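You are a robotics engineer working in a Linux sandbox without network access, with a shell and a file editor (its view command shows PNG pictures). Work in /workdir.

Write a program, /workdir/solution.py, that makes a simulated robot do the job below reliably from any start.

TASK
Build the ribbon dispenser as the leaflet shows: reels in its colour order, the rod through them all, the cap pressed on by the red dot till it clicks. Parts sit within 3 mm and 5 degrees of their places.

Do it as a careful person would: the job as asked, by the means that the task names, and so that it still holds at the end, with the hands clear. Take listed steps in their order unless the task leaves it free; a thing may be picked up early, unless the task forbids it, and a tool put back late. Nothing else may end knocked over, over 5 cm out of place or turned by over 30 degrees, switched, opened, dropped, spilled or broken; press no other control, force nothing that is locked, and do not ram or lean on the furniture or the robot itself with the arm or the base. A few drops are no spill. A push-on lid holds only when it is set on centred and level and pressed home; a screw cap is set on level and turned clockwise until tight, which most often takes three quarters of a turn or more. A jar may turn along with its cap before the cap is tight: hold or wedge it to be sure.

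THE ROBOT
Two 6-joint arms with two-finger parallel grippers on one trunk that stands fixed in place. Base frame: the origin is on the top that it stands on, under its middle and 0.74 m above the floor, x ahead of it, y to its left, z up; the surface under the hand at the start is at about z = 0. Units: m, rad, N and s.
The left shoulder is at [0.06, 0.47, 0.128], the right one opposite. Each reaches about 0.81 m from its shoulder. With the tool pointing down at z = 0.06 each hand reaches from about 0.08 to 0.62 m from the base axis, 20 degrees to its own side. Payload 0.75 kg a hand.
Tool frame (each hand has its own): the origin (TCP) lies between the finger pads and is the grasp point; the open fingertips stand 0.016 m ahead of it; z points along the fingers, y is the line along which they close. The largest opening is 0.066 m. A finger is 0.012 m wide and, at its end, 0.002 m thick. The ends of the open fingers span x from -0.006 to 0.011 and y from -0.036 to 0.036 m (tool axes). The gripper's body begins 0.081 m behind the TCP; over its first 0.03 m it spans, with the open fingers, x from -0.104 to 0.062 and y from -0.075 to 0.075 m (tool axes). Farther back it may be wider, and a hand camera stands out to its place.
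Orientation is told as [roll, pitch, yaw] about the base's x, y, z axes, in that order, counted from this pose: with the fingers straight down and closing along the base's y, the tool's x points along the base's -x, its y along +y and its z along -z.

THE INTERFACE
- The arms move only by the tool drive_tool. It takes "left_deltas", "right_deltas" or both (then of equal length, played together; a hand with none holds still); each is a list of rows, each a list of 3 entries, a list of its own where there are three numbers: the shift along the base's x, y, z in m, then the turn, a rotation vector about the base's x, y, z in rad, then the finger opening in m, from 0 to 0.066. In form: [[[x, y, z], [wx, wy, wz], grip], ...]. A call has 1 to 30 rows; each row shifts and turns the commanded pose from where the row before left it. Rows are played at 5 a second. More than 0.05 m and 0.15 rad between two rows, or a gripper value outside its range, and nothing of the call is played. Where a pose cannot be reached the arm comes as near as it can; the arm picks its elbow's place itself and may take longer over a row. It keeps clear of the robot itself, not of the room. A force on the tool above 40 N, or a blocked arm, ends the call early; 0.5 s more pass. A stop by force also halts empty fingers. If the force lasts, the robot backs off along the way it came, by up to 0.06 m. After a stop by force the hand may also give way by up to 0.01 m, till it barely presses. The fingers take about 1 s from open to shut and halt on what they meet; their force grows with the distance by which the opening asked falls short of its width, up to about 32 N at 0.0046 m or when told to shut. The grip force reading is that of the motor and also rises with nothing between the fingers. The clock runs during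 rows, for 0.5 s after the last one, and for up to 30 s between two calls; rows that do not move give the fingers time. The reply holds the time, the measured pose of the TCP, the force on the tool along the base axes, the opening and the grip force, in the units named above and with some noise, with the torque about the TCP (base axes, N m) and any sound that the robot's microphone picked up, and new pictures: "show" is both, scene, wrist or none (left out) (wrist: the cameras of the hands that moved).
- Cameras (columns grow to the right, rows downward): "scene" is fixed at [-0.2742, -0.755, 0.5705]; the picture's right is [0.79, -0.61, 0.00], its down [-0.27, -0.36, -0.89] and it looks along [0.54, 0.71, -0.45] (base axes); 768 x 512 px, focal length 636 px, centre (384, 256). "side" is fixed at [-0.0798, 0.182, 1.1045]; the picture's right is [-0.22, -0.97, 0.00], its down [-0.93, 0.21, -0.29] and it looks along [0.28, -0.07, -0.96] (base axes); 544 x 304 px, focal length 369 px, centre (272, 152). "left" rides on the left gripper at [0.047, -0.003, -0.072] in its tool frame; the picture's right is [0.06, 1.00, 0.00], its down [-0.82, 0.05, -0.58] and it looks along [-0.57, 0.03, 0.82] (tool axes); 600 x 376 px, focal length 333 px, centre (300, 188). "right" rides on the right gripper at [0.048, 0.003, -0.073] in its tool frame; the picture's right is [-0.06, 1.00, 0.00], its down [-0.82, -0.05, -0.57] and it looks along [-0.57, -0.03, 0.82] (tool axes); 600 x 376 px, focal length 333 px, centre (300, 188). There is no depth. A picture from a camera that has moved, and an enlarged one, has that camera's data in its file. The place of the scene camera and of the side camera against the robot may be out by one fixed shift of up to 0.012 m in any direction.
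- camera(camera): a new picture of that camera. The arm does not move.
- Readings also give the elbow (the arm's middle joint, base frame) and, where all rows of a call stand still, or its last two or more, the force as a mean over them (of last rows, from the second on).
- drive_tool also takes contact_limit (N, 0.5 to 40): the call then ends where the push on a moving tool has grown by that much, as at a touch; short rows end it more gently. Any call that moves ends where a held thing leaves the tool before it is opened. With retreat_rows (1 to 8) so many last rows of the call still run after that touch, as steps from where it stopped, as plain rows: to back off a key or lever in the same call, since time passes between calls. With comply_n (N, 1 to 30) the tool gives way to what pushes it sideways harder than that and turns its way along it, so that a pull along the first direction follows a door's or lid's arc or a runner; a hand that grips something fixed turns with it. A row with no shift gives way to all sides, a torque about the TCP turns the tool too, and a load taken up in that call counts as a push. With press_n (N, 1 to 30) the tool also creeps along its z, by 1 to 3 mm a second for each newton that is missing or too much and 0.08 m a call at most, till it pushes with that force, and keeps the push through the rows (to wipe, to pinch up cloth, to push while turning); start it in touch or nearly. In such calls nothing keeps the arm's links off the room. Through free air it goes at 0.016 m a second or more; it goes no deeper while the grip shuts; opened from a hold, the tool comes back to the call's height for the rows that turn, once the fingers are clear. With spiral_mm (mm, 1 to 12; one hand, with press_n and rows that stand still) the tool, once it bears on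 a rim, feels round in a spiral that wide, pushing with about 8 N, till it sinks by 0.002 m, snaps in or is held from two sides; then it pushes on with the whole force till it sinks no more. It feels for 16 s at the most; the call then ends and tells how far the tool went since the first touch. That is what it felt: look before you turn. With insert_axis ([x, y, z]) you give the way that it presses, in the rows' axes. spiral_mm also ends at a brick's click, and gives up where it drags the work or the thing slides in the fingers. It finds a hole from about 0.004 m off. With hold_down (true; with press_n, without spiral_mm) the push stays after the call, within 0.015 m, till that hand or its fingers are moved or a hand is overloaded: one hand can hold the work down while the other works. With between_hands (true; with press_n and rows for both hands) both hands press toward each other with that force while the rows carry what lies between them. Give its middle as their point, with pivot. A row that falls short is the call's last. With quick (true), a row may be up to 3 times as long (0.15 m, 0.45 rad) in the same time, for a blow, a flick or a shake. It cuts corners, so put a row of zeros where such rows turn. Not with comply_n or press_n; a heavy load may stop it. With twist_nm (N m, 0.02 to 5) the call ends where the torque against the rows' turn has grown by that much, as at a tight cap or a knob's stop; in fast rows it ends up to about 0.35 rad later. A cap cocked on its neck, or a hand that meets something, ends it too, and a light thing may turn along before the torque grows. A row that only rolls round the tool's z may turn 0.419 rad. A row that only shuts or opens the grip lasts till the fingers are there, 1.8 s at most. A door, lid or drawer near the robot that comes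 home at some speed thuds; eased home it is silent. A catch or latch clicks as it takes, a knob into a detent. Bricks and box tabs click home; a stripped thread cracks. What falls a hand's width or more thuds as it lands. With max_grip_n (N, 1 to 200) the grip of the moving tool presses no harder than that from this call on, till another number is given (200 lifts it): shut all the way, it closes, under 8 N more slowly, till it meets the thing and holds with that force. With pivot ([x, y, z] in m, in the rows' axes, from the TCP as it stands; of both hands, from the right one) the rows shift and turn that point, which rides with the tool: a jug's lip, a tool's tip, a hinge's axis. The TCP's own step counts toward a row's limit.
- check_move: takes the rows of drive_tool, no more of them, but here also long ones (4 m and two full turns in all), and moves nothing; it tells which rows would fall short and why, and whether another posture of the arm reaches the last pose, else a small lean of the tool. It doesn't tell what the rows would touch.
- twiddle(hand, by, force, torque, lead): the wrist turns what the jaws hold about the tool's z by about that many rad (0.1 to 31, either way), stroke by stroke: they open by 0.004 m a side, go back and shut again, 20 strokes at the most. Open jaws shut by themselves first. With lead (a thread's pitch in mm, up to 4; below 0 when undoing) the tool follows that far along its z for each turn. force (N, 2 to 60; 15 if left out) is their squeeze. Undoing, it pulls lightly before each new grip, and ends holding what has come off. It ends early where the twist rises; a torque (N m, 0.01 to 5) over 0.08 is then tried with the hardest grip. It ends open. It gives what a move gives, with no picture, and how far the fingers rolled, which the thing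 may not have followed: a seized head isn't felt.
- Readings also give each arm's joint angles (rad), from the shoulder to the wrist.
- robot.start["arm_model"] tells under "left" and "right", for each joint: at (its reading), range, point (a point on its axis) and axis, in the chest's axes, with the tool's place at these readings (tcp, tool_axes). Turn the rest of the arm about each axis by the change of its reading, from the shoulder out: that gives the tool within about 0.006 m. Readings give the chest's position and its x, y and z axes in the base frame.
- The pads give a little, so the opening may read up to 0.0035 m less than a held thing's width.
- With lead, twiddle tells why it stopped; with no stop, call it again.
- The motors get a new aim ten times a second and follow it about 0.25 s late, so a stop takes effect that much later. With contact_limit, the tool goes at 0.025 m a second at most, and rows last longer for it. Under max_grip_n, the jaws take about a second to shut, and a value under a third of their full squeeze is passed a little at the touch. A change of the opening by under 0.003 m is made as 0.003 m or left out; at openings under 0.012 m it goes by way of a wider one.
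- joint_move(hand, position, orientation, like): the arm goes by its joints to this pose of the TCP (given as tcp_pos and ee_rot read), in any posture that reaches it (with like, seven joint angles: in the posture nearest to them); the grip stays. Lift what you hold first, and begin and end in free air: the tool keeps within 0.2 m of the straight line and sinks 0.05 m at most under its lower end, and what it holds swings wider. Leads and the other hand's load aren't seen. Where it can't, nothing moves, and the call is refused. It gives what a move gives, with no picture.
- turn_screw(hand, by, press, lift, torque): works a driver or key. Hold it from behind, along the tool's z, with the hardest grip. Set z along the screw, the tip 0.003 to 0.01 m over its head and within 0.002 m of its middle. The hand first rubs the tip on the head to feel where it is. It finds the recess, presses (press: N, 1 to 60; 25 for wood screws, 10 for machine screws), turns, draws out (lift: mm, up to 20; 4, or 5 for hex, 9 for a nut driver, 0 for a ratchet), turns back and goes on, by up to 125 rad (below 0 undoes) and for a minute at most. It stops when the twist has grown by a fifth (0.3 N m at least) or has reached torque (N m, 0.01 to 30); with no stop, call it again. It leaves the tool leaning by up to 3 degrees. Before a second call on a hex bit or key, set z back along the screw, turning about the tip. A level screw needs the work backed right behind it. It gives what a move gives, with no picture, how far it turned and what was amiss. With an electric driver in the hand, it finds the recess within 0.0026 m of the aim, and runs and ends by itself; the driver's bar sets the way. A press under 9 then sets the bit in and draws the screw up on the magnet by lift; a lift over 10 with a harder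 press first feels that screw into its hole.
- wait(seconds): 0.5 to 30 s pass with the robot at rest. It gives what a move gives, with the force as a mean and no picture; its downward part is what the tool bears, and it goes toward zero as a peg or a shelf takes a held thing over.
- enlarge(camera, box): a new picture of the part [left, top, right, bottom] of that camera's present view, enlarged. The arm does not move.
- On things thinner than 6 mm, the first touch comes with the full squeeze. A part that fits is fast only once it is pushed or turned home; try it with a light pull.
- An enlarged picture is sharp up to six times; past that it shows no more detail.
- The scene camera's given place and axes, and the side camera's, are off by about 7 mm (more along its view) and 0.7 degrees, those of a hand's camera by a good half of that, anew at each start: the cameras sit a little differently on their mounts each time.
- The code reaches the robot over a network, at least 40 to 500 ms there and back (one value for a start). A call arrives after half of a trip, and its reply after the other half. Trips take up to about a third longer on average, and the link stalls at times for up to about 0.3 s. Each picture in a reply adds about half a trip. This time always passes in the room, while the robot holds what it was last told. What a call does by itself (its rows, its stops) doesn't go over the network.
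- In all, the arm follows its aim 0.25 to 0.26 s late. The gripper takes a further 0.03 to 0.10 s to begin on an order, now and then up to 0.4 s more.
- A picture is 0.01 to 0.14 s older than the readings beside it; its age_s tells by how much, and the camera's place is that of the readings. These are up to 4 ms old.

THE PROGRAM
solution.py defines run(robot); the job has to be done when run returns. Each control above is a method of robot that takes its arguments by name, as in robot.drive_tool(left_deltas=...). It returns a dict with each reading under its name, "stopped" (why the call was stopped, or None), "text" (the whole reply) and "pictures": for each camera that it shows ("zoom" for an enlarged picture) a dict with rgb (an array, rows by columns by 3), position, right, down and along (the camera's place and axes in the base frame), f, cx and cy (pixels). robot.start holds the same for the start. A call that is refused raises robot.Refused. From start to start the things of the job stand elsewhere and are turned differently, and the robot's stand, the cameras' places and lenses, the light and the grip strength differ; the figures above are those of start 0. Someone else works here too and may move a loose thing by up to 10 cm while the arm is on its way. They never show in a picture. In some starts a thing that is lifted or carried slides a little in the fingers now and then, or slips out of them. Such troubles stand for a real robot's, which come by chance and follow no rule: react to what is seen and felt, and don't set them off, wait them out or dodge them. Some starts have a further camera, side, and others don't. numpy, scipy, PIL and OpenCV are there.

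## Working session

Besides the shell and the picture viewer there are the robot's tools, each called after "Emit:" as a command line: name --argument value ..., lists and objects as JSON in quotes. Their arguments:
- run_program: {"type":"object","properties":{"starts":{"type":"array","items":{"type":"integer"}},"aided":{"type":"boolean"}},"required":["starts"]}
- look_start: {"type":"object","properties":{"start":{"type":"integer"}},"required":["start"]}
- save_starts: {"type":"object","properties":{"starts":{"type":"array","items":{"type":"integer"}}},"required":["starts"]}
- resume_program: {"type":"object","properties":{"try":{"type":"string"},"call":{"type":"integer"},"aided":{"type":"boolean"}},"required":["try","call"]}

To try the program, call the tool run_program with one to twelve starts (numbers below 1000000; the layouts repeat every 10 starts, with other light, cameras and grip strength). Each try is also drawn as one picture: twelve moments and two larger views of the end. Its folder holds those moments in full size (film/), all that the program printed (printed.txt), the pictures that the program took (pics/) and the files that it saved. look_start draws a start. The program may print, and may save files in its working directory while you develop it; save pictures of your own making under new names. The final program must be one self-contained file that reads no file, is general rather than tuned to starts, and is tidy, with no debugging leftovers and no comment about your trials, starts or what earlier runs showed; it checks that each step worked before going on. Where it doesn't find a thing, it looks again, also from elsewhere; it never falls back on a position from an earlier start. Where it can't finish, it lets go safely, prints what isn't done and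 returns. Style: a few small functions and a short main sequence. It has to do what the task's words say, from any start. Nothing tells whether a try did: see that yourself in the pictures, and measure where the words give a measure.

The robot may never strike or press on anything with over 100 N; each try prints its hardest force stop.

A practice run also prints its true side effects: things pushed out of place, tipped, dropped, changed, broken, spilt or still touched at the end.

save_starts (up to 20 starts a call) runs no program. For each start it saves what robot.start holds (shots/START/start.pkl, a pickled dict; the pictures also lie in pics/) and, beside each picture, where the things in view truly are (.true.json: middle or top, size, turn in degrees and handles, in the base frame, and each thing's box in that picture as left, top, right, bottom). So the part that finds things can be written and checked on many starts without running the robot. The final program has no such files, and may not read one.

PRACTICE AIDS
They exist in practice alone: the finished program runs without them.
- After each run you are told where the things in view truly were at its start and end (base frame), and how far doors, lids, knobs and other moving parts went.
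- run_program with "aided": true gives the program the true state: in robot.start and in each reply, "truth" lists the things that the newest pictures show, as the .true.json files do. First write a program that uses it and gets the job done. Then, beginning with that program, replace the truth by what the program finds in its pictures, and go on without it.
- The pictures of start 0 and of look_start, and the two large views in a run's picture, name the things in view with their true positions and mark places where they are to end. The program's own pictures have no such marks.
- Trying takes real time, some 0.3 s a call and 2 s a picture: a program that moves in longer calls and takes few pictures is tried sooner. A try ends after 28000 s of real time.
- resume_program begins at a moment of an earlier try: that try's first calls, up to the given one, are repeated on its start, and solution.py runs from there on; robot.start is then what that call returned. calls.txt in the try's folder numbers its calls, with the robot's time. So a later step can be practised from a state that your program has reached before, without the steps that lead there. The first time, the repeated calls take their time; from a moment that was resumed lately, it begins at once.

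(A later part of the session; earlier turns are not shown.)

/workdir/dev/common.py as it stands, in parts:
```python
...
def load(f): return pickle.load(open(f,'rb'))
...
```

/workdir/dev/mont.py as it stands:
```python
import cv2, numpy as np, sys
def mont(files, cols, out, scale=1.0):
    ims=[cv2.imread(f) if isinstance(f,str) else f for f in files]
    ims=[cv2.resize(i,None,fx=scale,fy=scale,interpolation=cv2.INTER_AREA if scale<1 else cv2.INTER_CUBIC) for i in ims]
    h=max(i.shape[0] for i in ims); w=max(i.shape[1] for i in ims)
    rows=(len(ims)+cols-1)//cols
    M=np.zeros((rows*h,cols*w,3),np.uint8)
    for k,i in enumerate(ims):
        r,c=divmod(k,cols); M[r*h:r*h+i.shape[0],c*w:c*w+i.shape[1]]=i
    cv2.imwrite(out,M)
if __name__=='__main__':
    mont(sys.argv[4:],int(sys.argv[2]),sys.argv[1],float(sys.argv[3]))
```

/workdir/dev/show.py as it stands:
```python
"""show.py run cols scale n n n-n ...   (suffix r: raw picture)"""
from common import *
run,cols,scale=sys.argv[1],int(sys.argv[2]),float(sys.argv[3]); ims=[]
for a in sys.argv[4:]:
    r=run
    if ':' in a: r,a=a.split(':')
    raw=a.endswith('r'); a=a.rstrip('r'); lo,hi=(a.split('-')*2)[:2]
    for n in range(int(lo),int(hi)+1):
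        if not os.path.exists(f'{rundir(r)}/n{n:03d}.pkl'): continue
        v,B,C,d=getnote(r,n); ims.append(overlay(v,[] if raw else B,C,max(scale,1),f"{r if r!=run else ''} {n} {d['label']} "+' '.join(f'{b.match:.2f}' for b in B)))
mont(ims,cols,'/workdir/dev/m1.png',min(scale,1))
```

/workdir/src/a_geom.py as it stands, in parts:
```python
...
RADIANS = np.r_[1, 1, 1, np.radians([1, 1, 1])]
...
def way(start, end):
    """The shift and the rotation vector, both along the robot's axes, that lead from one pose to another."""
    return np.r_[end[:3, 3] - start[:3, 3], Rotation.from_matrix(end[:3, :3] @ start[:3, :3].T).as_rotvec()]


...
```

```bash
cd /workdir/runs/018_start26; grep -v "learn" log.txt | grep -n "pick cap" | head -1; grep -v "learn" log.txt | awk '/pick cap/{f=1} f' | grep -v "truth\|sight" | cut -c1-190 | head -120
```

```text
223:[c358 t594 p51] #118 pick cap [ 3.3  2.2 -0.2 -0.1 -0.9 -1. ] z 19.7 ['CAP 0.97/84 [ 3.3  2.2 -0.2 -0.1 -0.9 -1. ]']
[c358 t594 p51] #118 pick cap [ 3.3  2.2 -0.2 -0.1 -0.9 -1. ] z 19.7 ['CAP 0.97/84 [ 3.3  2.2 -0.2 -0.1 -0.9 -1. ]']
[c359 t594 p51] hold (4, 0, 10) 20 0 margin 10
[c362 t601 p51] grip 21.2 [-1.51  0.23 -0.4   0.14 -0.32 -0.18]
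[c366 t610 p51] #120 measure cap [ 1.5  0.  -1.   0.   0.1 -0.4] ['CAP 0.96/92 [ 1.5  0.  -1.   0.   0.1 -0.4]']
[c369 t615 p52] #122 measure cap [ 0.2 -0.   0.1 -0.  -0.2 -0.1] ['CAP 0.95/93 [ 0.2 -0.   0.1 -0.  -0.2 -0.1]']
[c369 t615 p52] line up cap [17.5  0.   0. ] [-0.53 -0.12 -1.2  -0.37 -0.12 -0.13] in hand [   1.58   -0.02   10.99 -177.17   -0.74   31.42]
[c375 t625 p52] #124 measure cap [-0.   0.   0.  -0.   0.2 -0. ] ['CAP 0.96/93 [-0.   0.   0.  -0.   0.2 -0. ]']
[c375 t625 p52] line up cap [17.5  0.   0. ] [-0.61  0.09  0.44 -0.09  0.36  0.14] in hand [   1.54   -0.03   10.98 -177.24   -0.77   31.1 ]
[c376 t628 p52] enter cap [ 8.24  0.74 -0.43 -0.07 -0.16  0.01] [-1.1 -5.4 -2.8]
[c377 t628 p52] #126 measure cap [-0.1 -0.  -0.1  0.  -0.   0.2] ['CAP 0.90/93 [-0.1 -0.  -0.1  0.  -0.   0.2]']
[c377 t628 p52] entered cap [ 8.17  0.98 -0.34  0.02 -0.24  0.28] in hand [   1.5    -0.01   11.06 -177.22   -0.4    31.17]
[c378 t630 p52] press [-0.42  0.02 -0.3   0.43  0.01 -0.62] [ 7.77  1.02  0.46  0.13 -0.24  0.24] [-5.86 -1.43 -2.22] [ 7.11 -2.39 -2.6 ]
[c379 t632 p52] press [ 0.79 -0.61  0.38  0.18 -0.2  -0.47] [ 5.54  1.03  2.35  0.23 -0.07  0.31] [-8.21 -4.74 -1.35] [ 5.85 -1.35 -1.1 ]
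[c380 t633 p52] press [ 1.02 -0.53 -0.3   0.13 -0.2  -0.61] [4.79 0.46 2.65 0.23 0.05 0.25] [-9.89 -4.09  2.75] [10.61 -2.27  0.9 ]
[c381 t634 p52] press [ 1.16 -0.08 -0.82  0.33  0.09 -0.43] [ 3.42  0.59  0.16  0.02 -0.07  0.33] [-13.84  -2.72   2.75] [12.21 -4.54  0.79]
[c382 t636 p52] press [ 1.23 -0.02 -1.19  0.47  0.31 -0.56] [ 3.44  0.88 -0.33 -0.04 -0.13  0.47] [-17.81  -4.16   4.23] [13.75 -5.92  1.38]
[c383 t637 p52] press [ 1.65  0.28 -2.1   0.37  0.43 -0.54] [ 3.17  1.   -0.33 -0.03 -0.24  0.01] [-19.25  -5.11   5.22] [18.32 -6.73  3.29]
[c384 t638 p52] press [ 1.65  0.26 -2.23  0.39  0.55 -0.6 ] [ 3.14  1.15 -0.42  0.08 -0.53  0.08] [-19.01  -4.31   3.93] [20.72 -6.64  3.89]
[c385 t639 p52] press [ 2.06  0.24 -2.5   0.21  0.46 -0.26] [ 2.97  1.32 -0.51 -0.08 -0.65  0.13] [-17.49  -1.47   4.35] [23.28 -7.66  4.79]
[c386 t640 p52] press [ 2.05  0.12 -2.61  0.22  0.52 -0.31] [ 2.81  1.36 -0.51 -0.02 -0.82 -0.  ] [-21.11  -1.9    1.84] [23.55 -5.97  4.8 ]
[c387 t642 p52] press [ 2.05  0.05 -2.52  0.28  0.56 -0.59] [ 2.11  1.49 -0.91  0.03 -0.77  0.73] [-19.5   -1.68   3.05] [22.14 -6.14  8.7 ]
[c388 t643 p52] press [ 4.36 -0.54 -1.76  0.15 -0.06 -0.37] [ 1.48  1.51 -0.81 -0.02 -0.65  0.29] [-19.21  -1.89   3.25] [23.46 -5.78  6.9 ]
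[c389 t644 p52] press [ 4.65 -0.65 -1.66  0.15 -0.05 -0.37] [ 0.11  1.29 -0.81 -0.25 -0.37  0.6 ] [-21.33  -2.38   1.44] [21.29 -4.99  7.51]
[c390 t645 p52] press [ 5.07 -0.67 -2.54  0.1  -0.05 -0.5 ] [-1.33  1.72 -1.12  0.02 -0.13  0.1 ] [-25.76  -3.18   0.42] [21.36 -3.49  7.02]
[c391 t647 p52] press [ 5.34 -0.55 -2.65  0.5   0.56 -0.67] [-1.43  1.73 -1.22  0.02 -0.13 -0.01] [-27.76  -3.08  -1.78] [23.79 -5.    7.21]
[c392 t648 p52] press [ 5.44 -0.55 -2.66  0.5   0.62 -0.67] [-2.32  1.41 -1.33  0.14 -0.24 -0.17] [-28.69  -3.75  -0.29] [28.19 -5.27  5.22]
[c393 t649 p52] press [ 5.46 -0.58 -2.34  0.39  0.62 -0.66] [-3.39  1.55 -1.52  0.08 -0.36  0.08] [-28.28  -3.58   0.81] [29.36 -6.01  3.11]
[c394 t650 p52] press [ 6.15 -1.26 -2.42 -0.12  0.49 -0.73] [-4.05  1.97 -1.71  0.03 -0.42  0.21] [-33.13  -6.86  -0.72] [29.44 -6.51  2.31]
[c395 t652 p52] press [ 6.86 -1.15 -2.28 -0.19  0.38 -0.64] [-5.03  1.93 -1.8   0.09 -0.54  0.48] [-29.84  -4.9    0.  ] [28.5  -5.25  1.02]
[c396 t653 p52] press [ 7.42 -0.18 -2.11  0.18  0.24 -0.49] [-5.4   1.93 -1.5  -0.02 -0.65  0.4 ] [-27.98  -1.18  -0.17] [30.18 -5.63  1.42]
[c397 t654 p52] press [ 7.49  0.11 -2.06  0.36  0.34 -0.54] [-5.49  2.01 -1.49 -0.12 -0.71  0.15] [-32.16  -3.1   -0.69] [29.96 -3.55  5.43]
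[c398 t656 p52] TROUBLE cap the cap did not click
[c411 t682 p53] hold (4, 0, 10) 20 0 margin 10
[c413 t684 p53] #127 pick cap [ 6.  -0.4  0.  -0.  -0.3  0.7] z 19.8 ['CAP 0.94/84 [ 6.   4.6  8.7 -0.  -0.3  0.7]']
[c414 t684 p53] hold (4, 0, 10) 20 0 margin 10
[c417 t691 p53] grip 21.1 [-0.25  0.73 -0.65  0.15  0.12  0.29]
[c421 t700 p54] #129 measure cap [-0.4  0.1 -0.7 -0.1  1.  -0.4] ['CAP 0.94/84 [-0.4  0.1 -0.7 -0.1  1.  -0.4]']
[c427 t710 p54] #131 measure cap [ 0.2 -0.   0.2 -0.   0.   0.1] ['CAP 0.91/85 [ 0.2 -0.   0.2 -0.   0.   0.1]']
[c427 t710 p54] line up cap [17.5  0.   0. ] [-1.18  0.11 -0.49 -0.41  0.29  0.18] in hand [ -0.4   -0.04  11.36 177.41   0.6  -29.68]
[c429 t713 p54] #133 measure cap [ 0.1 -0.   0.  -0.  -0.1  0. ] ['CAP 0.91/85 [ 0.1 -0.   0.  -0.  -0.1  0. ]']
[c429 t713 p54] line up cap [17.5  0.   0. ] [ 0.06  0.06 -0.27  0.01 -0.06  0.07] in hand [ -0.36  -0.03  11.32 177.33   0.57 -29.81]
[c430 t716 p54] enter cap [ 8.43 -0.87 -0.64  0.02 -0.12 -0.17] [-1.2 -0.7 -1.1]
[c431 t716 p55] #135 measure cap [-0.2 -0.  -0.1  0.1  0.1  0.1] ['CAP 0.91/85 [-0.2 -0.  -0.1  0.1  0.1  0.1]']
[c431 t716 p55] entered cap [ 8.32 -0.79 -0.89 -0.03 -0.01  0.14] in hand [ -0.47  -0.02  11.49 177.38   0.33 -29.72]
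[c432 t718 p55] press [ 5.09 -0.54 -2.48  0.26  0.7  -0.68] [ 8.12 -0.78 -0.69 -0.03 -0.01  0.14] [-2.55  1.2   2.01] [ 4.41  0.22 -2.21]
[c433 t720 p55] press [ 6.82 -1.12 -1.63  0.19  0.18 -0.9 ] [ 6.59 -0.79  0.72  0.08  0.16 -0.02] [-2.86  0.81  1.91] [ 8.1  -2.55 -0.94]
[c434 t721 p55] press [ 6.82 -1.55 -2.04  0.33  0.42 -0.63] [ 6.1  -0.67  1.12  0.08  0.16 -0.02] [-6.42 -0.32 -0.39] [ 9.19 -2.69 -2.04]
[c435 t722 p55] press [ 7.11 -1.43 -1.95  0.33  0.43 -0.51] [ 3.97 -0.39  1.74  0.07  0.39  0.1 ] [-10.68  -4.05   0.8 ] [ 8.71 -2.17 -0.53]
[c436 t723 p55] press [ 8.47 -1.11 -1.64  0.03  0.73 -0.71] [ 2.2  -0.63  0.55 -0.03  0.16  0.31] [-10.35  -3.26   0.71] [10.39 -2.74 -1.44]
[c437 t724 p55] press [ 8.65 -0.7  -3.03  0.13  1.02 -0.74] [ 2.13 -0.61 -0.65 -0.03 -0.01  0.36] [-13.19  -4.14   1.41] [11.45 -3.9   1.05]
[c438 t726 p55] press [ 8.86 -0.54 -3.47  0.05  1.26 -0.79] [ 2.19 -0.5  -0.75 -0.02 -0.24  0.42] [-15.9   -4.11  -1.58] [16.9  -5.25  2.43]
[c439 t727 p55] press [ 8.86 -0.44 -3.46  0.05  1.26 -0.79] [ 2.21 -0.37 -0.95 -0.01 -0.36 -0.04] [-14.56  -3.49   2.32] [19.29 -5.66  4.62]
[c440 t728 p55] press [ 8.94 -0.3  -3.59  0.16  1.25 -0.69] [ 2.25 -0.16 -1.05 -0.01 -0.53 -0.16] [-16.    -0.15   6.94] [20.76 -6.43  4.61]
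[c441 t729 p55] press [ 8.9  -0.25 -4.02  0.32  1.25 -0.62] [ 2.24 -0.13 -1.14 -0.18 -0.42  0.3 ] [-15.46   0.93   6.34] [20.84 -4.64  6.62]
[c442 t731 p55] press [ 8.94 -0.18 -4.07  0.25  1.12 -0.76] [ 1.95  0.1  -1.14 -0.12 -0.42  0.28] [-23.08  -4.04   5.54] [19.02 -2.76  7.14]
[c443 t732 p55] press [ 8.96 -0.03 -4.14  0.19  1.02 -0.6 ] [ 1.75  0.1  -1.24 -0.18 -0.42  0.19] [-22.12  -0.6    8.75] [22.09 -3.49  6.72]
[c444 t733 p55] press [ 9.06  0.   -4.25  0.13  1.03 -0.45] [ 0.    0.16 -1.64  0.15 -0.24 -0.04] [-26.38  -1.48   2.66] [18.78 -1.35  7.14]
[c445 t734 p55] press [ 9.84 -0.   -4.03  0.28  0.84 -0.5 ] [-1.25  0.33 -2.04  0.35  0.05  0.34] [-18.75   1.4    2.46] [17.9  -0.91  7.05]
[c446 t736 p55] press [ 9.94 -0.1  -4.    0.26  0.73 -0.49] [-1.65  0.22 -2.23  0.09 -0.01 -0.19] [-25.89  -1.47  -2.04] [26.87 -3.78  3.41]
[c447 t737 p55] press [10.53 -0.62 -3.79  0.15  0.75 -0.42] [-2.03  0.33 -2.52 -0.02 -0.13 -0.39] [-26.72  -2.04  -1.94] [27.96 -4.13  3.71]
[c448 t738 p55] press [11.01 -0.97 -3.59  0.15  0.74 -0.54] [-2.52  0.14 -2.42  0.09 -0.13  0.38] [-29.67  -3.    -3.54] [24.56 -1.69  4.33]
[c449 t739 p55] press [12.11 -1.45 -2.45  0.08  0.63 -0.62] [-2.71 -0.3  -2.52 -0.23 -0.3   0.09] [-29.34  -2.42  -3.64] [27.76 -3.8  -0.49]
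[c450 t741 p55] press [12.58 -1.5  -1.97  0.09  0.75 -0.63] [-2.44 -0.46 -2.51 -0.5  -0.65  0.01] [-34.35  -4.8   -3.54] [28.75 -1.86  2.82]
[c451 t742 p55] press [12.6  -1.08 -1.77  0.2   0.78 -0.94] [-2.63 -0.66 -2.52 -0.17 -0.7   0.01] [-34.32  -4.42   0.16] [30.08 -1.64  6.51]
[c452 t744 p55] TROUBLE cap the cap did not click
[c462 t764 p55] hold (4, 0, 10) 20 0 margin 10
[c464 t766 p56] #136 pick cap [10.6 -1.5  1.  -0.1  2.4 -0.3] z 20.8 ['CAP 0.98/85 [ 5.6 -1.5  9.7 -0.1  2.4 -0.3]']
[c465 t766 p56] hold (4, 0, 10) 20 0 margin 10
[c469 t774 p56] #137 pick cap [ 0.4 -0.2 -0.1 -0.   0.1  0.1] z 20.7 ['CAP 0.97/82 [ 0.4 -0.2 -0.1 -0.   0.1  0.1]']
[c470 t774 p56] hold (4, 0, 10) 20 0 margin 10
[c476 t786 p56] grip 21.0 [ 0.61 -0.66 -0.21 -0.   -0.07 -0.19]
[c481 t797 p57] #139 measure cap [-1.3  0.1 -0.8 -0.1  0.9 -0.5] ['CAP 0.90/84 [-1.3  0.1 -0.8 -0.1  0.9 -0.5]']
[c485 t804 p63] #141 measure cap [ 0.1 -0.   0.1 -0.1 -0.1  0.1] ['CAP 0.92/83 [ 0.1 -0.   0.1 -0.1 -0.1  0.1]']
[c485 t804 p63] line up cap [17.5  0.   0. ] [-10.56  -0.52   1.34  -0.56  -0.95   0.09] in hand [ -1.19  -0.06  11.9  177.29   0.62 -30.06]
[c487 t813 p64] #143 measure cap [ 0.  -0.   0.  -0.1 -0.1 -0. ] ['CAP 0.85/84 [ 0.  -0.   0.  -0.1 -0.1 -0. ]']
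[c487 t813 p64] line up cap [17.5  0.   0. ] [ 0.42 -0.8   0.43 -0.15 -0.26 -0.13] in hand [ -1.16  -0.04  11.87 177.13   0.7  -30.17]
[c488 t817 p64] enter cap [ 5.89 -0.92  0.52 -0.1  -0.09  0.31] [ 0.7  3.  -0.1]
[c489 t817 p65] #145 measure cap [-0.1  0.  -0.1 -0.1  0.1  0.1] ['CAP 0.87/82 [-0.1  0.  -0.1 -0.1  0.1  0.1]']
[c489 t817 p65] entered cap [ 5.23 -1.02  0.28 -0.19  0.18  0.42] in hand [ -1.22  -0.07  11.96 177.06   0.62 -30.08]
[c490 t819 p65] press [ 4.82 -1.25 -4.49 -0.07  0.74 -0.77] [ 5.3  -1.05  0.18 -0.3   0.29  0.29] [-6.74 -0.85 -1.9 ] [-3.77  0.94 -0.6 ]
[c491 t821 p65] press [ 4.93 -1.16 -4.39 -0.07  0.74 -0.78] [ 5.2  -1.05  0.28 -0.3   0.29  0.29] [-9.27 -1.65 -1.6 ] [ 4.64 -1.68 -1.5 ]
[c492 t822 p65] press [ 5.66 -1.64 -3.69 -0.33  0.48 -0.57] [ 4.02 -0.56  1.78 -0.13  0.29  0.29] [-8.27 -1.69  0.7 ] [ 8.7  -2.93 -2.1 ]
[c493 t823 p65] press [ 5.94 -1.53 -3.63 -0.32  0.6  -0.46] [1.55 0.42 3.58 0.19 0.35 0.28] [-7.64 -0.91 -0.9 ] [10.06 -3.78 -1.2 ]
[c494 t824 p65] press [ 7.59 -1.26 -2.5  -0.02  0.34 -0.56] [1.15 0.14 2.38 0.19 0.3  0.28] [-12.37  -4.14  -1.1 ] [ 7.18 -0.57  2.3 ]
[c495 t826 p65] press [ 7.69 -1.08 -2.63 -0.01  0.46 -0.57] [ 1.37 -0.51  0.48 -0.02  0.06  0.3 ] [-15.47  -4.22   0.9 ] [10.72 -2.41  2.3 ]
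[c496 t827 p65] press [ 7.88 -0.93 -3.08  0.02  0.68 -0.69] [ 1.2  -0.33 -0.62 -0.12 -0.05  0.34] [-18.06  -3.92   2.1 ] [17.34 -4.56  1.9 ]
[c497 t828 p65] press [ 7.86 -0.93 -3.21  0.04  0.8  -0.69] [ 1.22 -0.11 -0.72 -0.01 -0.11  0.47] [-18.42  -2.81   1.8 ] [18.29 -3.19  4.2 ]
[c498 t830 p65] press [ 7.96 -0.85 -4.48 -0.09  1.16 -0.64] [ 1.22 -0.13 -0.72 -0.07 -0.11  0.61] [-23.29  -4.52   2.4 ] [19.86 -3.95  2.1 ]
[c499 t831 p65] press [ 7.99 -0.79 -4.71 -0.28  1.41 -0.61] [ 1.15 -0.06 -0.72 -0.23 -0.23  0.49] [-23.55  -3.51  -0.1 ] [22.57 -3.85  6.  ]
[c500 t832 p65] press [ 8.12 -0.72 -4.69 -0.39  1.42 -0.65] [ 1.15 -0.06 -0.82 -0.23 -0.23  0.49] [-19.72  -0.05   8.2 ] [25.08 -3.75  3.7 ]
[c501 t833 p65] press [ 8.12 -0.56 -5.05 -0.3   1.18 -0.6 ] [ 0.98 -0.06 -0.92 -0.38 -0.41  0.21] [-20.2    0.37  10.2 ] [27.46 -4.34  3.4 ]
[c502 t834 p65] press [ 8.15 -0.52 -5.13 -0.3   1.17 -0.83] [ 0.8  -0.07 -0.81 -0.49 -0.47  0.13] [-23.53  -0.21   7.2 ] [24.96 -1.44  4.8 ]
[c503 t836 p65] press [11.49 -1.09 -4.38 -0.01  0.34 -0.84] [-1.97 -0.26 -0.1  -0.29  0.29  0.35] [-17.56   1.37   2.9 ] [18.01  0.02  4.9 ]
[c504 t837 p65] press [11.49 -1.09 -4.38 -0.01  0.34 -0.84] [-1.97 -0.26 -0.2  -0.29  0.29  0.35] [-22.64  -0.54   2.8 ] [22.66 -1.56  4.9 ]
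[c505 t838 p65] press [11.48 -1.06 -4.39 -0.01  0.34 -0.73] [-2.08 -0.37 -0.4  -0.4   0.28  0.1 ] [-28.71  -2.32  -0.8 ] [28.65 -1.78  4.6 ]
[c506 t840 p65] press [11.59 -1.2  -4.32 -0.21  0.6  -0.64] [-2.4  -0.44 -0.61  0.1  -0.05  0.43] [-30.48  -1.55  -2.3 ] [31.49 -3.39  3.4 ]
[c507 t841 p65] press [11.67 -1.23 -4.38 -0.29  0.9  -0.58] [-2.97 -0.63 -0.91 -0.06 -0.23  0.32] [-35.05  -3.18  -1.3 ] [32.59 -3.53  1.8 ]
[c508 t842 p65]   << drive_tool {'heard': 'snap'}
[c508 t842 p65] press [11.86 -1.46 -4.4  -0.33  1.02 -0.6 ] [-4.22 -0.63 -0.4  -0.12  0.    0.68] [-32.88  -1.56  -2.3 ] [31.99 -3.51  3.4 ]
[c515 t854 p65] #147 measure cap [-0.7  0.1 -0.6 -0.1  0.5  0.2] ['CAP 0.95/80 [-0.7  0.1 -0.6 -0.1  0.5  0.2]']
[c515 t854 p65] placed cap True [-0.75  0.11 -0.6  -0.12  0.47  0.16]
[c520 t868 p68] #148 rest ['BOARD 0.89/247 [ 0.3  0.1  0.6 -0.  -0.1 -0. ]']
[c520 t868 p68] #149 guide bar ['BAR 0.96/125 [-0.4 -1.3 -0.1 -2.1 -0.   0.2]']
[c521 t868 p68] hold (0, 0, 12.5) 5 0 margin 10
[c524 t877 p69] #150 pick guide bar [-0.8  1.5 -2.   0.1  0.5 -0.2] z 23.6 ['BAR 0.89/124 [-0.8  1.5 -2.   0.1  0.5 -0.2]']
[c525 t877 p69] hold (0, 0, 12.5) 5 0 margin 10
[c529 t886 p69] grip 17.2 [-0.74  0.14 -0.64  0.12 -0.08 -0.24]
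[c530 t890 p69]   << drive_tool {'stopped': 'stopped in row 11 (right hand): the held thing left the tool; the commanded pose is now the measured one', 'stopped in row 11 (right hand)': 'the
[c530 t890 p69] TROUBLE guide bar a move was cut short: stopped in row 11 (right hand): the held thing left the tool; the commanded pose is now the measured one
[c537 t903 p72] #151 rest ['BOARD 0.83/230 [ 0.8  0.3  1.4 -0.4 -0.3  0.2]']
[c537 t903 p72] #152 guide bar ['BAR 0.16/88 [-2.7  0.3 -0.   0.  -0.  -0. ]']
[c540 t911 p74] #153 rest ['BOARD 0.80/250 [-0.  -0.1 -0.1 -0.2  0.1  0. ]']
[c540 t911 p74] #154 guide bar []
[c543 t918 p77] #155 rest ['BOARD 0.79/257 [ 0.  -0.   0.2 -0.4 -0.   0. ]']
[c543 t918 p77] #156 guide bar []
[c547 t928 p80] #157 rest ['BOARD 0.89/242 [-0.   0.2  0.1  2.   0.1  0.2]']
[c547 t928 p80] #158 guide bar ['BAR 0.13/119 [-2.9 -1.9  0.   0.1 -0.  -0.8]']
[c550 t937 p82] #159 rest ['BOARD 0.91/177 [ 0.1  0.1  0.8 -0.9 -0.1  0.3]']
[c550 t937 p82] #160 guide bar ['BAR 0.22/90 [-2.7  0.7  0.  -0.  -0.   0.2]']
[c553 t945 p85] #161 rest ['BOARD 0.85/172 [ 0.   0.2  0.3  1.1 -0.2 -0. ]']
```

```bash
cd /workdir/runs/018_start21; grep -v "learn" log.txt | awk '/pick yellow/{f=1} f' | cut -c1-220 | head -30
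```

```text
[c172 t360 p20] #53 pick yellow reel [-1.6  0.6  0.5 -0.1  0.2 -0.3] z 38.9 ['REEL 0.92/349 [-1.6  0.6  0.5 -0.1  0.2 -0.3]']
[c175 t360 p20] hold (0, 0, 3) 15 0 margin 10
[c183 t378 p20] grip 54.0 [ 0.36 -0.82  0.34  0.25  0.05 -0.1 ]
[c189 t393 p21] #54 sight left whole 0.95/189 [-1.  -0.   0.1  0.4 -0.3  0.2] ['BASE 0.94/177 [ 0.   0.   0.   0.1 -0.1 -0. ]', 'CHEEK 0.00/0', 'CHEEK 0.00/0', 'REEL 1.00/12', 'REEL 0.00/0']
[c189 t393 p21] #55 measure yellow reel [-0.7  0.   0.7 -0.6 -0.1  0.6] ['REEL 0.90/429 [-0.7  0.   0.7 -0.6 -0.1  0.6]']
[c189 t393 p21]    truth yellow satin reel est-true [-6.23  0.87 -0.12] yaw -89.0 tilt 1 est pitch -0.52
[c194 t402 p21] #56 sight left whole 0.89/549 [ 1.8  1.   0.5 -0.2 -0.2 -0.1] ['BASE 0.76/219 [ 0.1 -0.   0.2  0.2 -0.2 -0.1]', 'CHEEK 0.00/0', 'CHEEK 0.83/40', 'REEL 0.97/89', 'REEL 0.99/180']
[c194 t402 p21] #57 measure yellow reel [-0.  -0.1  0.  -0.2  0.  -0.2] ['REEL 0.93/428 [-0.  -0.1  0.  -0.2  0.  -0.2]']
[c194 t402 p21]    truth yellow satin reel est-true [-6.46  0.63  0.6 ] yaw -90.0 tilt 1 est pitch -0.23
[c194 t402 p21] line up yellow reel [ 0.  0. 14.] [-1.91 -1.54 -1.32  0.09  0.32 -0.28] in hand [   1.3    -0.05    2.05   -0.7  -165.11   -1.09]
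[c213 t439 p25] #58 sight left whole 0.61/944 [-1.1 -1.3 -1.  -0.3  0.4  0.1] ['BASE 0.66/216 [ 0.4 -0.   0.1  0.1  0.2  0. ]', 'CHEEK 0.00/0', 'CHEEK 0.96/53', 'REEL 0.21/309', 'REEL 0.96/200', 'REEL 0.99/157']
[c213 t439 p25] #59 measure yellow reel [-3.5 -0.3  4.5 -0.   2.8  0.7] ['REEL 0.23/324 [-3.5 -0.3  4.5 -0.   2.8  0.7]']
[c213 t439 p25] placed yellow reel False [-0.  0.  0. -0. -0. -0.]
[c213 t439 p25] TROUBLE yellow reel the yellow reel is not in its place
[c224 t467 p25] #60 yellow reel []
[c227 t472 p25] #61 yellow reel []
[c230 t478 p25] #62 yellow reel []
[c233 t484 p25] #63 yellow reel []
[c236 t490 p26] #64 yellow reel []
[c239 t496 p26] #65 yellow reel []
[c239 t496 p26] TROUBLE yellow reel the yellow reel is not found
[c244 t506 p26] #66 yellow reel []
[c247 t512 p26] #67 yellow reel []
[c250 t517 p26] #68 yellow reel []
[c253 t523 p26] #69 yellow reel []
[c256 t530 p26] #70 yellow reel []
[c259 t536 p26] #71 yellow reel []
[c259 t536 p26] TROUBLE yellow reel the yellow reel is not found
[c264 t546 p26] #72 yellow reel []
[c267 t552 p26] #73 yellow reel []
```

```bash
cd /workdir/dev; python3 show.py 018_start23 3 1 101r 102 104 018_start21:56 018_start21:58r 018_start21:60r 018_start26:151 018_start26:150 018_start26:136; python3 - <<'E'
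from common import *
M=load('/workdir/runs/018_start21/moves.pkl')
for m in M:
    if 189<=m['call']<=213: print(m['call'],m['side'],'goal',m['goal'][:3,3],'miss',way(m['goal'],m['at'])/RADIANS,m['force'],m['kw'],'sag',m['sag']*1e3)
E
grep "pick\b\|pick " ../runs/018_start21/log.txt | head -3 | cut -c1-150; sed -n '/c194/,/c213/p' ../runs/018_start21/log.txt | cut -c1-150 | tail -8
```

```text
190 left goal [183.67 -67.36  64.97] miss [ 0.37 -0.44 -2.37  0.02  0.08 -0.19] [-0.9  3.1 -1. ] {'pace': 12} sag [  5.86 -13.34 -10.81 -16.02   2.63   8.78]
191 left goal [183.67 -67.36  64.97] miss [-0.99 -0.23 -3.06  0.14 -0.04 -0.15] [ 1.7 -5.6 -0.7] {} sag [  4.74 -15.73 -10.81 -15.42   4.83   8.87]
192 left goal [183.67 -67.36  64.97] miss [-0.52  0.78 -2.42  0.37  0.14 -0.09] [ 1.5 -9.9 -1.5] {} sag [  4.65 -17.64 -11.12 -16.06   3.64   8.87]
193 left goal [183.67 -67.36  64.97] miss [-0.21  0.28 -0.96  0.14 -0.03 -0.21] [ 0.2 -4.9 -1.8] {} sag [  4.65 -18.33 -11.38 -15.91   3.41  10.52]
195 left goal [185.13 -68.98  61.23] miss [-1.07  0.17  2.62 -0.08 -0.11  0.02] [-2.8  8.2 -2.5] {'pace': 25} sag [  3.36 -15.59 -11.74 -14.59   1.99   8.59]
196 left goal [185.13 -68.98  61.23] miss [ 0.48  0.05  2.04 -0.09  0.07 -0.04] [ 0.9 -0.8 -0.8] {} sag [  4.17 -14.21 -10.73 -15.79   0.16  10.1 ]
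197 left goal [185.13 -68.98  61.23] miss [-0.38  1.55 -1.72  0.32 -0.09  0.01] [-2.9 10.3 -4.5] {} sag [  3.6  -13.93 -13.77 -13.95   0.42   8.81]
198 left goal [185.13 -68.98  61.23] miss [ 0.89  0.35  0.05  0.03 -0.09 -0.1 ] [-0.4  3.9 -2.7] {} sag [  4.32 -13.74 -13.99 -13.49   0.33  10.34]
199 left goal [185.13 -69.    52.73] miss [ 0.41 -2.88  8.02 -1.   -0.02  0.15] [ 1.2 -5.3  1.6] {'pace': 5} sag [  4.61  -8.95  -9.98 -15.32   0.08   9.85]
200 left goal [185.13 -69.    52.73] miss [ 0.25 -3.28  7.89 -1.11 -0.35 -0.14] [ 2.2 -8.1  7.4] {} sag [  3.96  -3.92  -6.84 -14.79   0.08  10.36]
201 left goal [185.13 -69.    52.73] miss [ 0.41 -3.09  7.79 -1.17 -0.13 -0.1 ] [ 1.  -7.1  9.6] {} sag [  4.23   1.36  -4.39 -16.8    2.49  12.32]
202 left goal [185.13 -69.    52.73] miss [ 0.5  -2.59  7.21 -1.06 -0.02  0.09] [-1.5  6.9  5.2] {} sag [  4.79   6.44  -2.4  -19.1    4.43  12.87]
203 left goal [185.13 -69.    52.73] miss [ 0.32  0.33  4.81 -0.19 -0.21 -0.18] [ 0.1 -1.9 15.2] {} sag [  4.82  10.92  -2.19 -17.97   1.79  14.08]
204 left goal [185.13 -69.    52.73] miss [ 1.1  -0.31 -1.25 -0.09  0.01  0.1 ] [-0.3  2.8  9. ] {} sag [  4.82   9.65  -2.19 -18.41   3.85  14.48]
205 left goal [185.13 -69.    52.73] miss [ 0.83  0.31 -1.43  0.15 -0.1   0.19] [0.5 0.9 6.6] {} sag [  5.09   8.37  -2.19 -16.66   4.17  12.47]
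206 left goal [185.13 -69.    52.73] miss [ 0.7   0.4  -1.52  0.14  0.08  0.02] [ 1.3 -4.8  9.1] {} sag [  5.98   7.03  -2.19 -17.3    4.21  13.41]
208 left goal [184.65 -53.11 109.34] miss [ -0.75   1.84 -13.04   1.42   0.39   0.  ] [  3.4 -10.6   1.9] {'pace': 15, 'free': False} sag [  5.98   7.03  -2.19 -17.3    4.21  13.41]
209 left goal [184.03 -50.93 118.85] miss [ -1.77   1.14 -14.57   1.8    0.24   0.09] [ 0.3 -3.3 -0.3] {'pace': 25} sag [  3.71  -5.47  -2.76 -14.52   2.21   9.63]
210 left goal [184.03 -50.93 118.85] miss [ 1.56 -0.75 -4.57  0.42  0.09  0.11] [ 1.3 -4.9 -0.2] {} sag [  4.92 -11.59   0.23 -14.42   1.55   9.8 ]
211 left goal [184.03 -50.93 118.85] miss [ 1.07  0.05 -3.5   0.31 -0.02 -0.02] [ 1.7 -7.9  2. ] {} sag [  5.69 -14.93   0.25 -14.42   2.23   9.8 ]
212 left goal [184.03 -50.93 118.85] miss [-1.41  1.28 -1.17  0.54  0.14  0.04] [-0.9  6.1 -2.5] {} sag [  4.59 -15.7    0.25 -14.    -1.91   8.04]
[c21 t48 p4] #7 pick cheek [-0.6  0.8  0.8  0.5 -1.5  0.7] z 49.8 ['CHEEK 0.85/184 [-0.6  0.8  0.8  0.5 -1.5  0.7]']
[c53 t110 p7] #18 pick cheek [-5.5  2.2 -0.5  0.5 -0.3  0. ] z 48.0 ['CHEEK 0.80/175 [-5.5  2.2 -0.5  0.5 -0.3  0. ]']
[c105 t221 p16] #39 pick blue reel [-2.4  1.6  1.7 -0.2  0.8 -1.1] z 39.7 ['REEL 0.93/352 [-2.4  1.6  1.7 -0.2  0.8 -1.1]']
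[c194 t402 p21] #56 sight left whole 0.89/549 [ 1.8  1.   0.5 -0.2 -0.2 -0.1] ['BASE 0.76/219 [ 0.1 -0.   0.2  0.2 -0.2 -0.1]', 'CHEEK 0.00/0', 'CHEEK
[c194 t402 p21]    learn left [ 1.75  0.91  0.55 -0.06 -0.06  0.01] chi 10.67
[c194 t402 p21] #57 measure yellow reel [-0.  -0.1  0.  -0.2  0.  -0.2] ['REEL 0.93/428 [-0.  -0.1  0.  -0.2  0.  -0.2]']
[c194 t402 p21]    truth yellow satin reel est-true [-6.46  0.63  0.6 ] yaw -90.0 tilt 1 est pitch -0.23
[c194 t402 p21] line up yellow reel [ 0.  0. 14.] [-1.91 -1.54 -1.32  0.09  0.32 -0.28] in hand [   1.3    -0.05    2.05   -0.7  -165.11   -1.09]
[c213 t439 p25] #58 sight left whole 0.61/944 [-1.1 -1.3 -1.  -0.3  0.4  0.1] ['BASE 0.66/216 [ 0.4 -0.   0.1  0.1  0.2  0. ]', 'CHEEK 0.00/0', 'CHEEK
```

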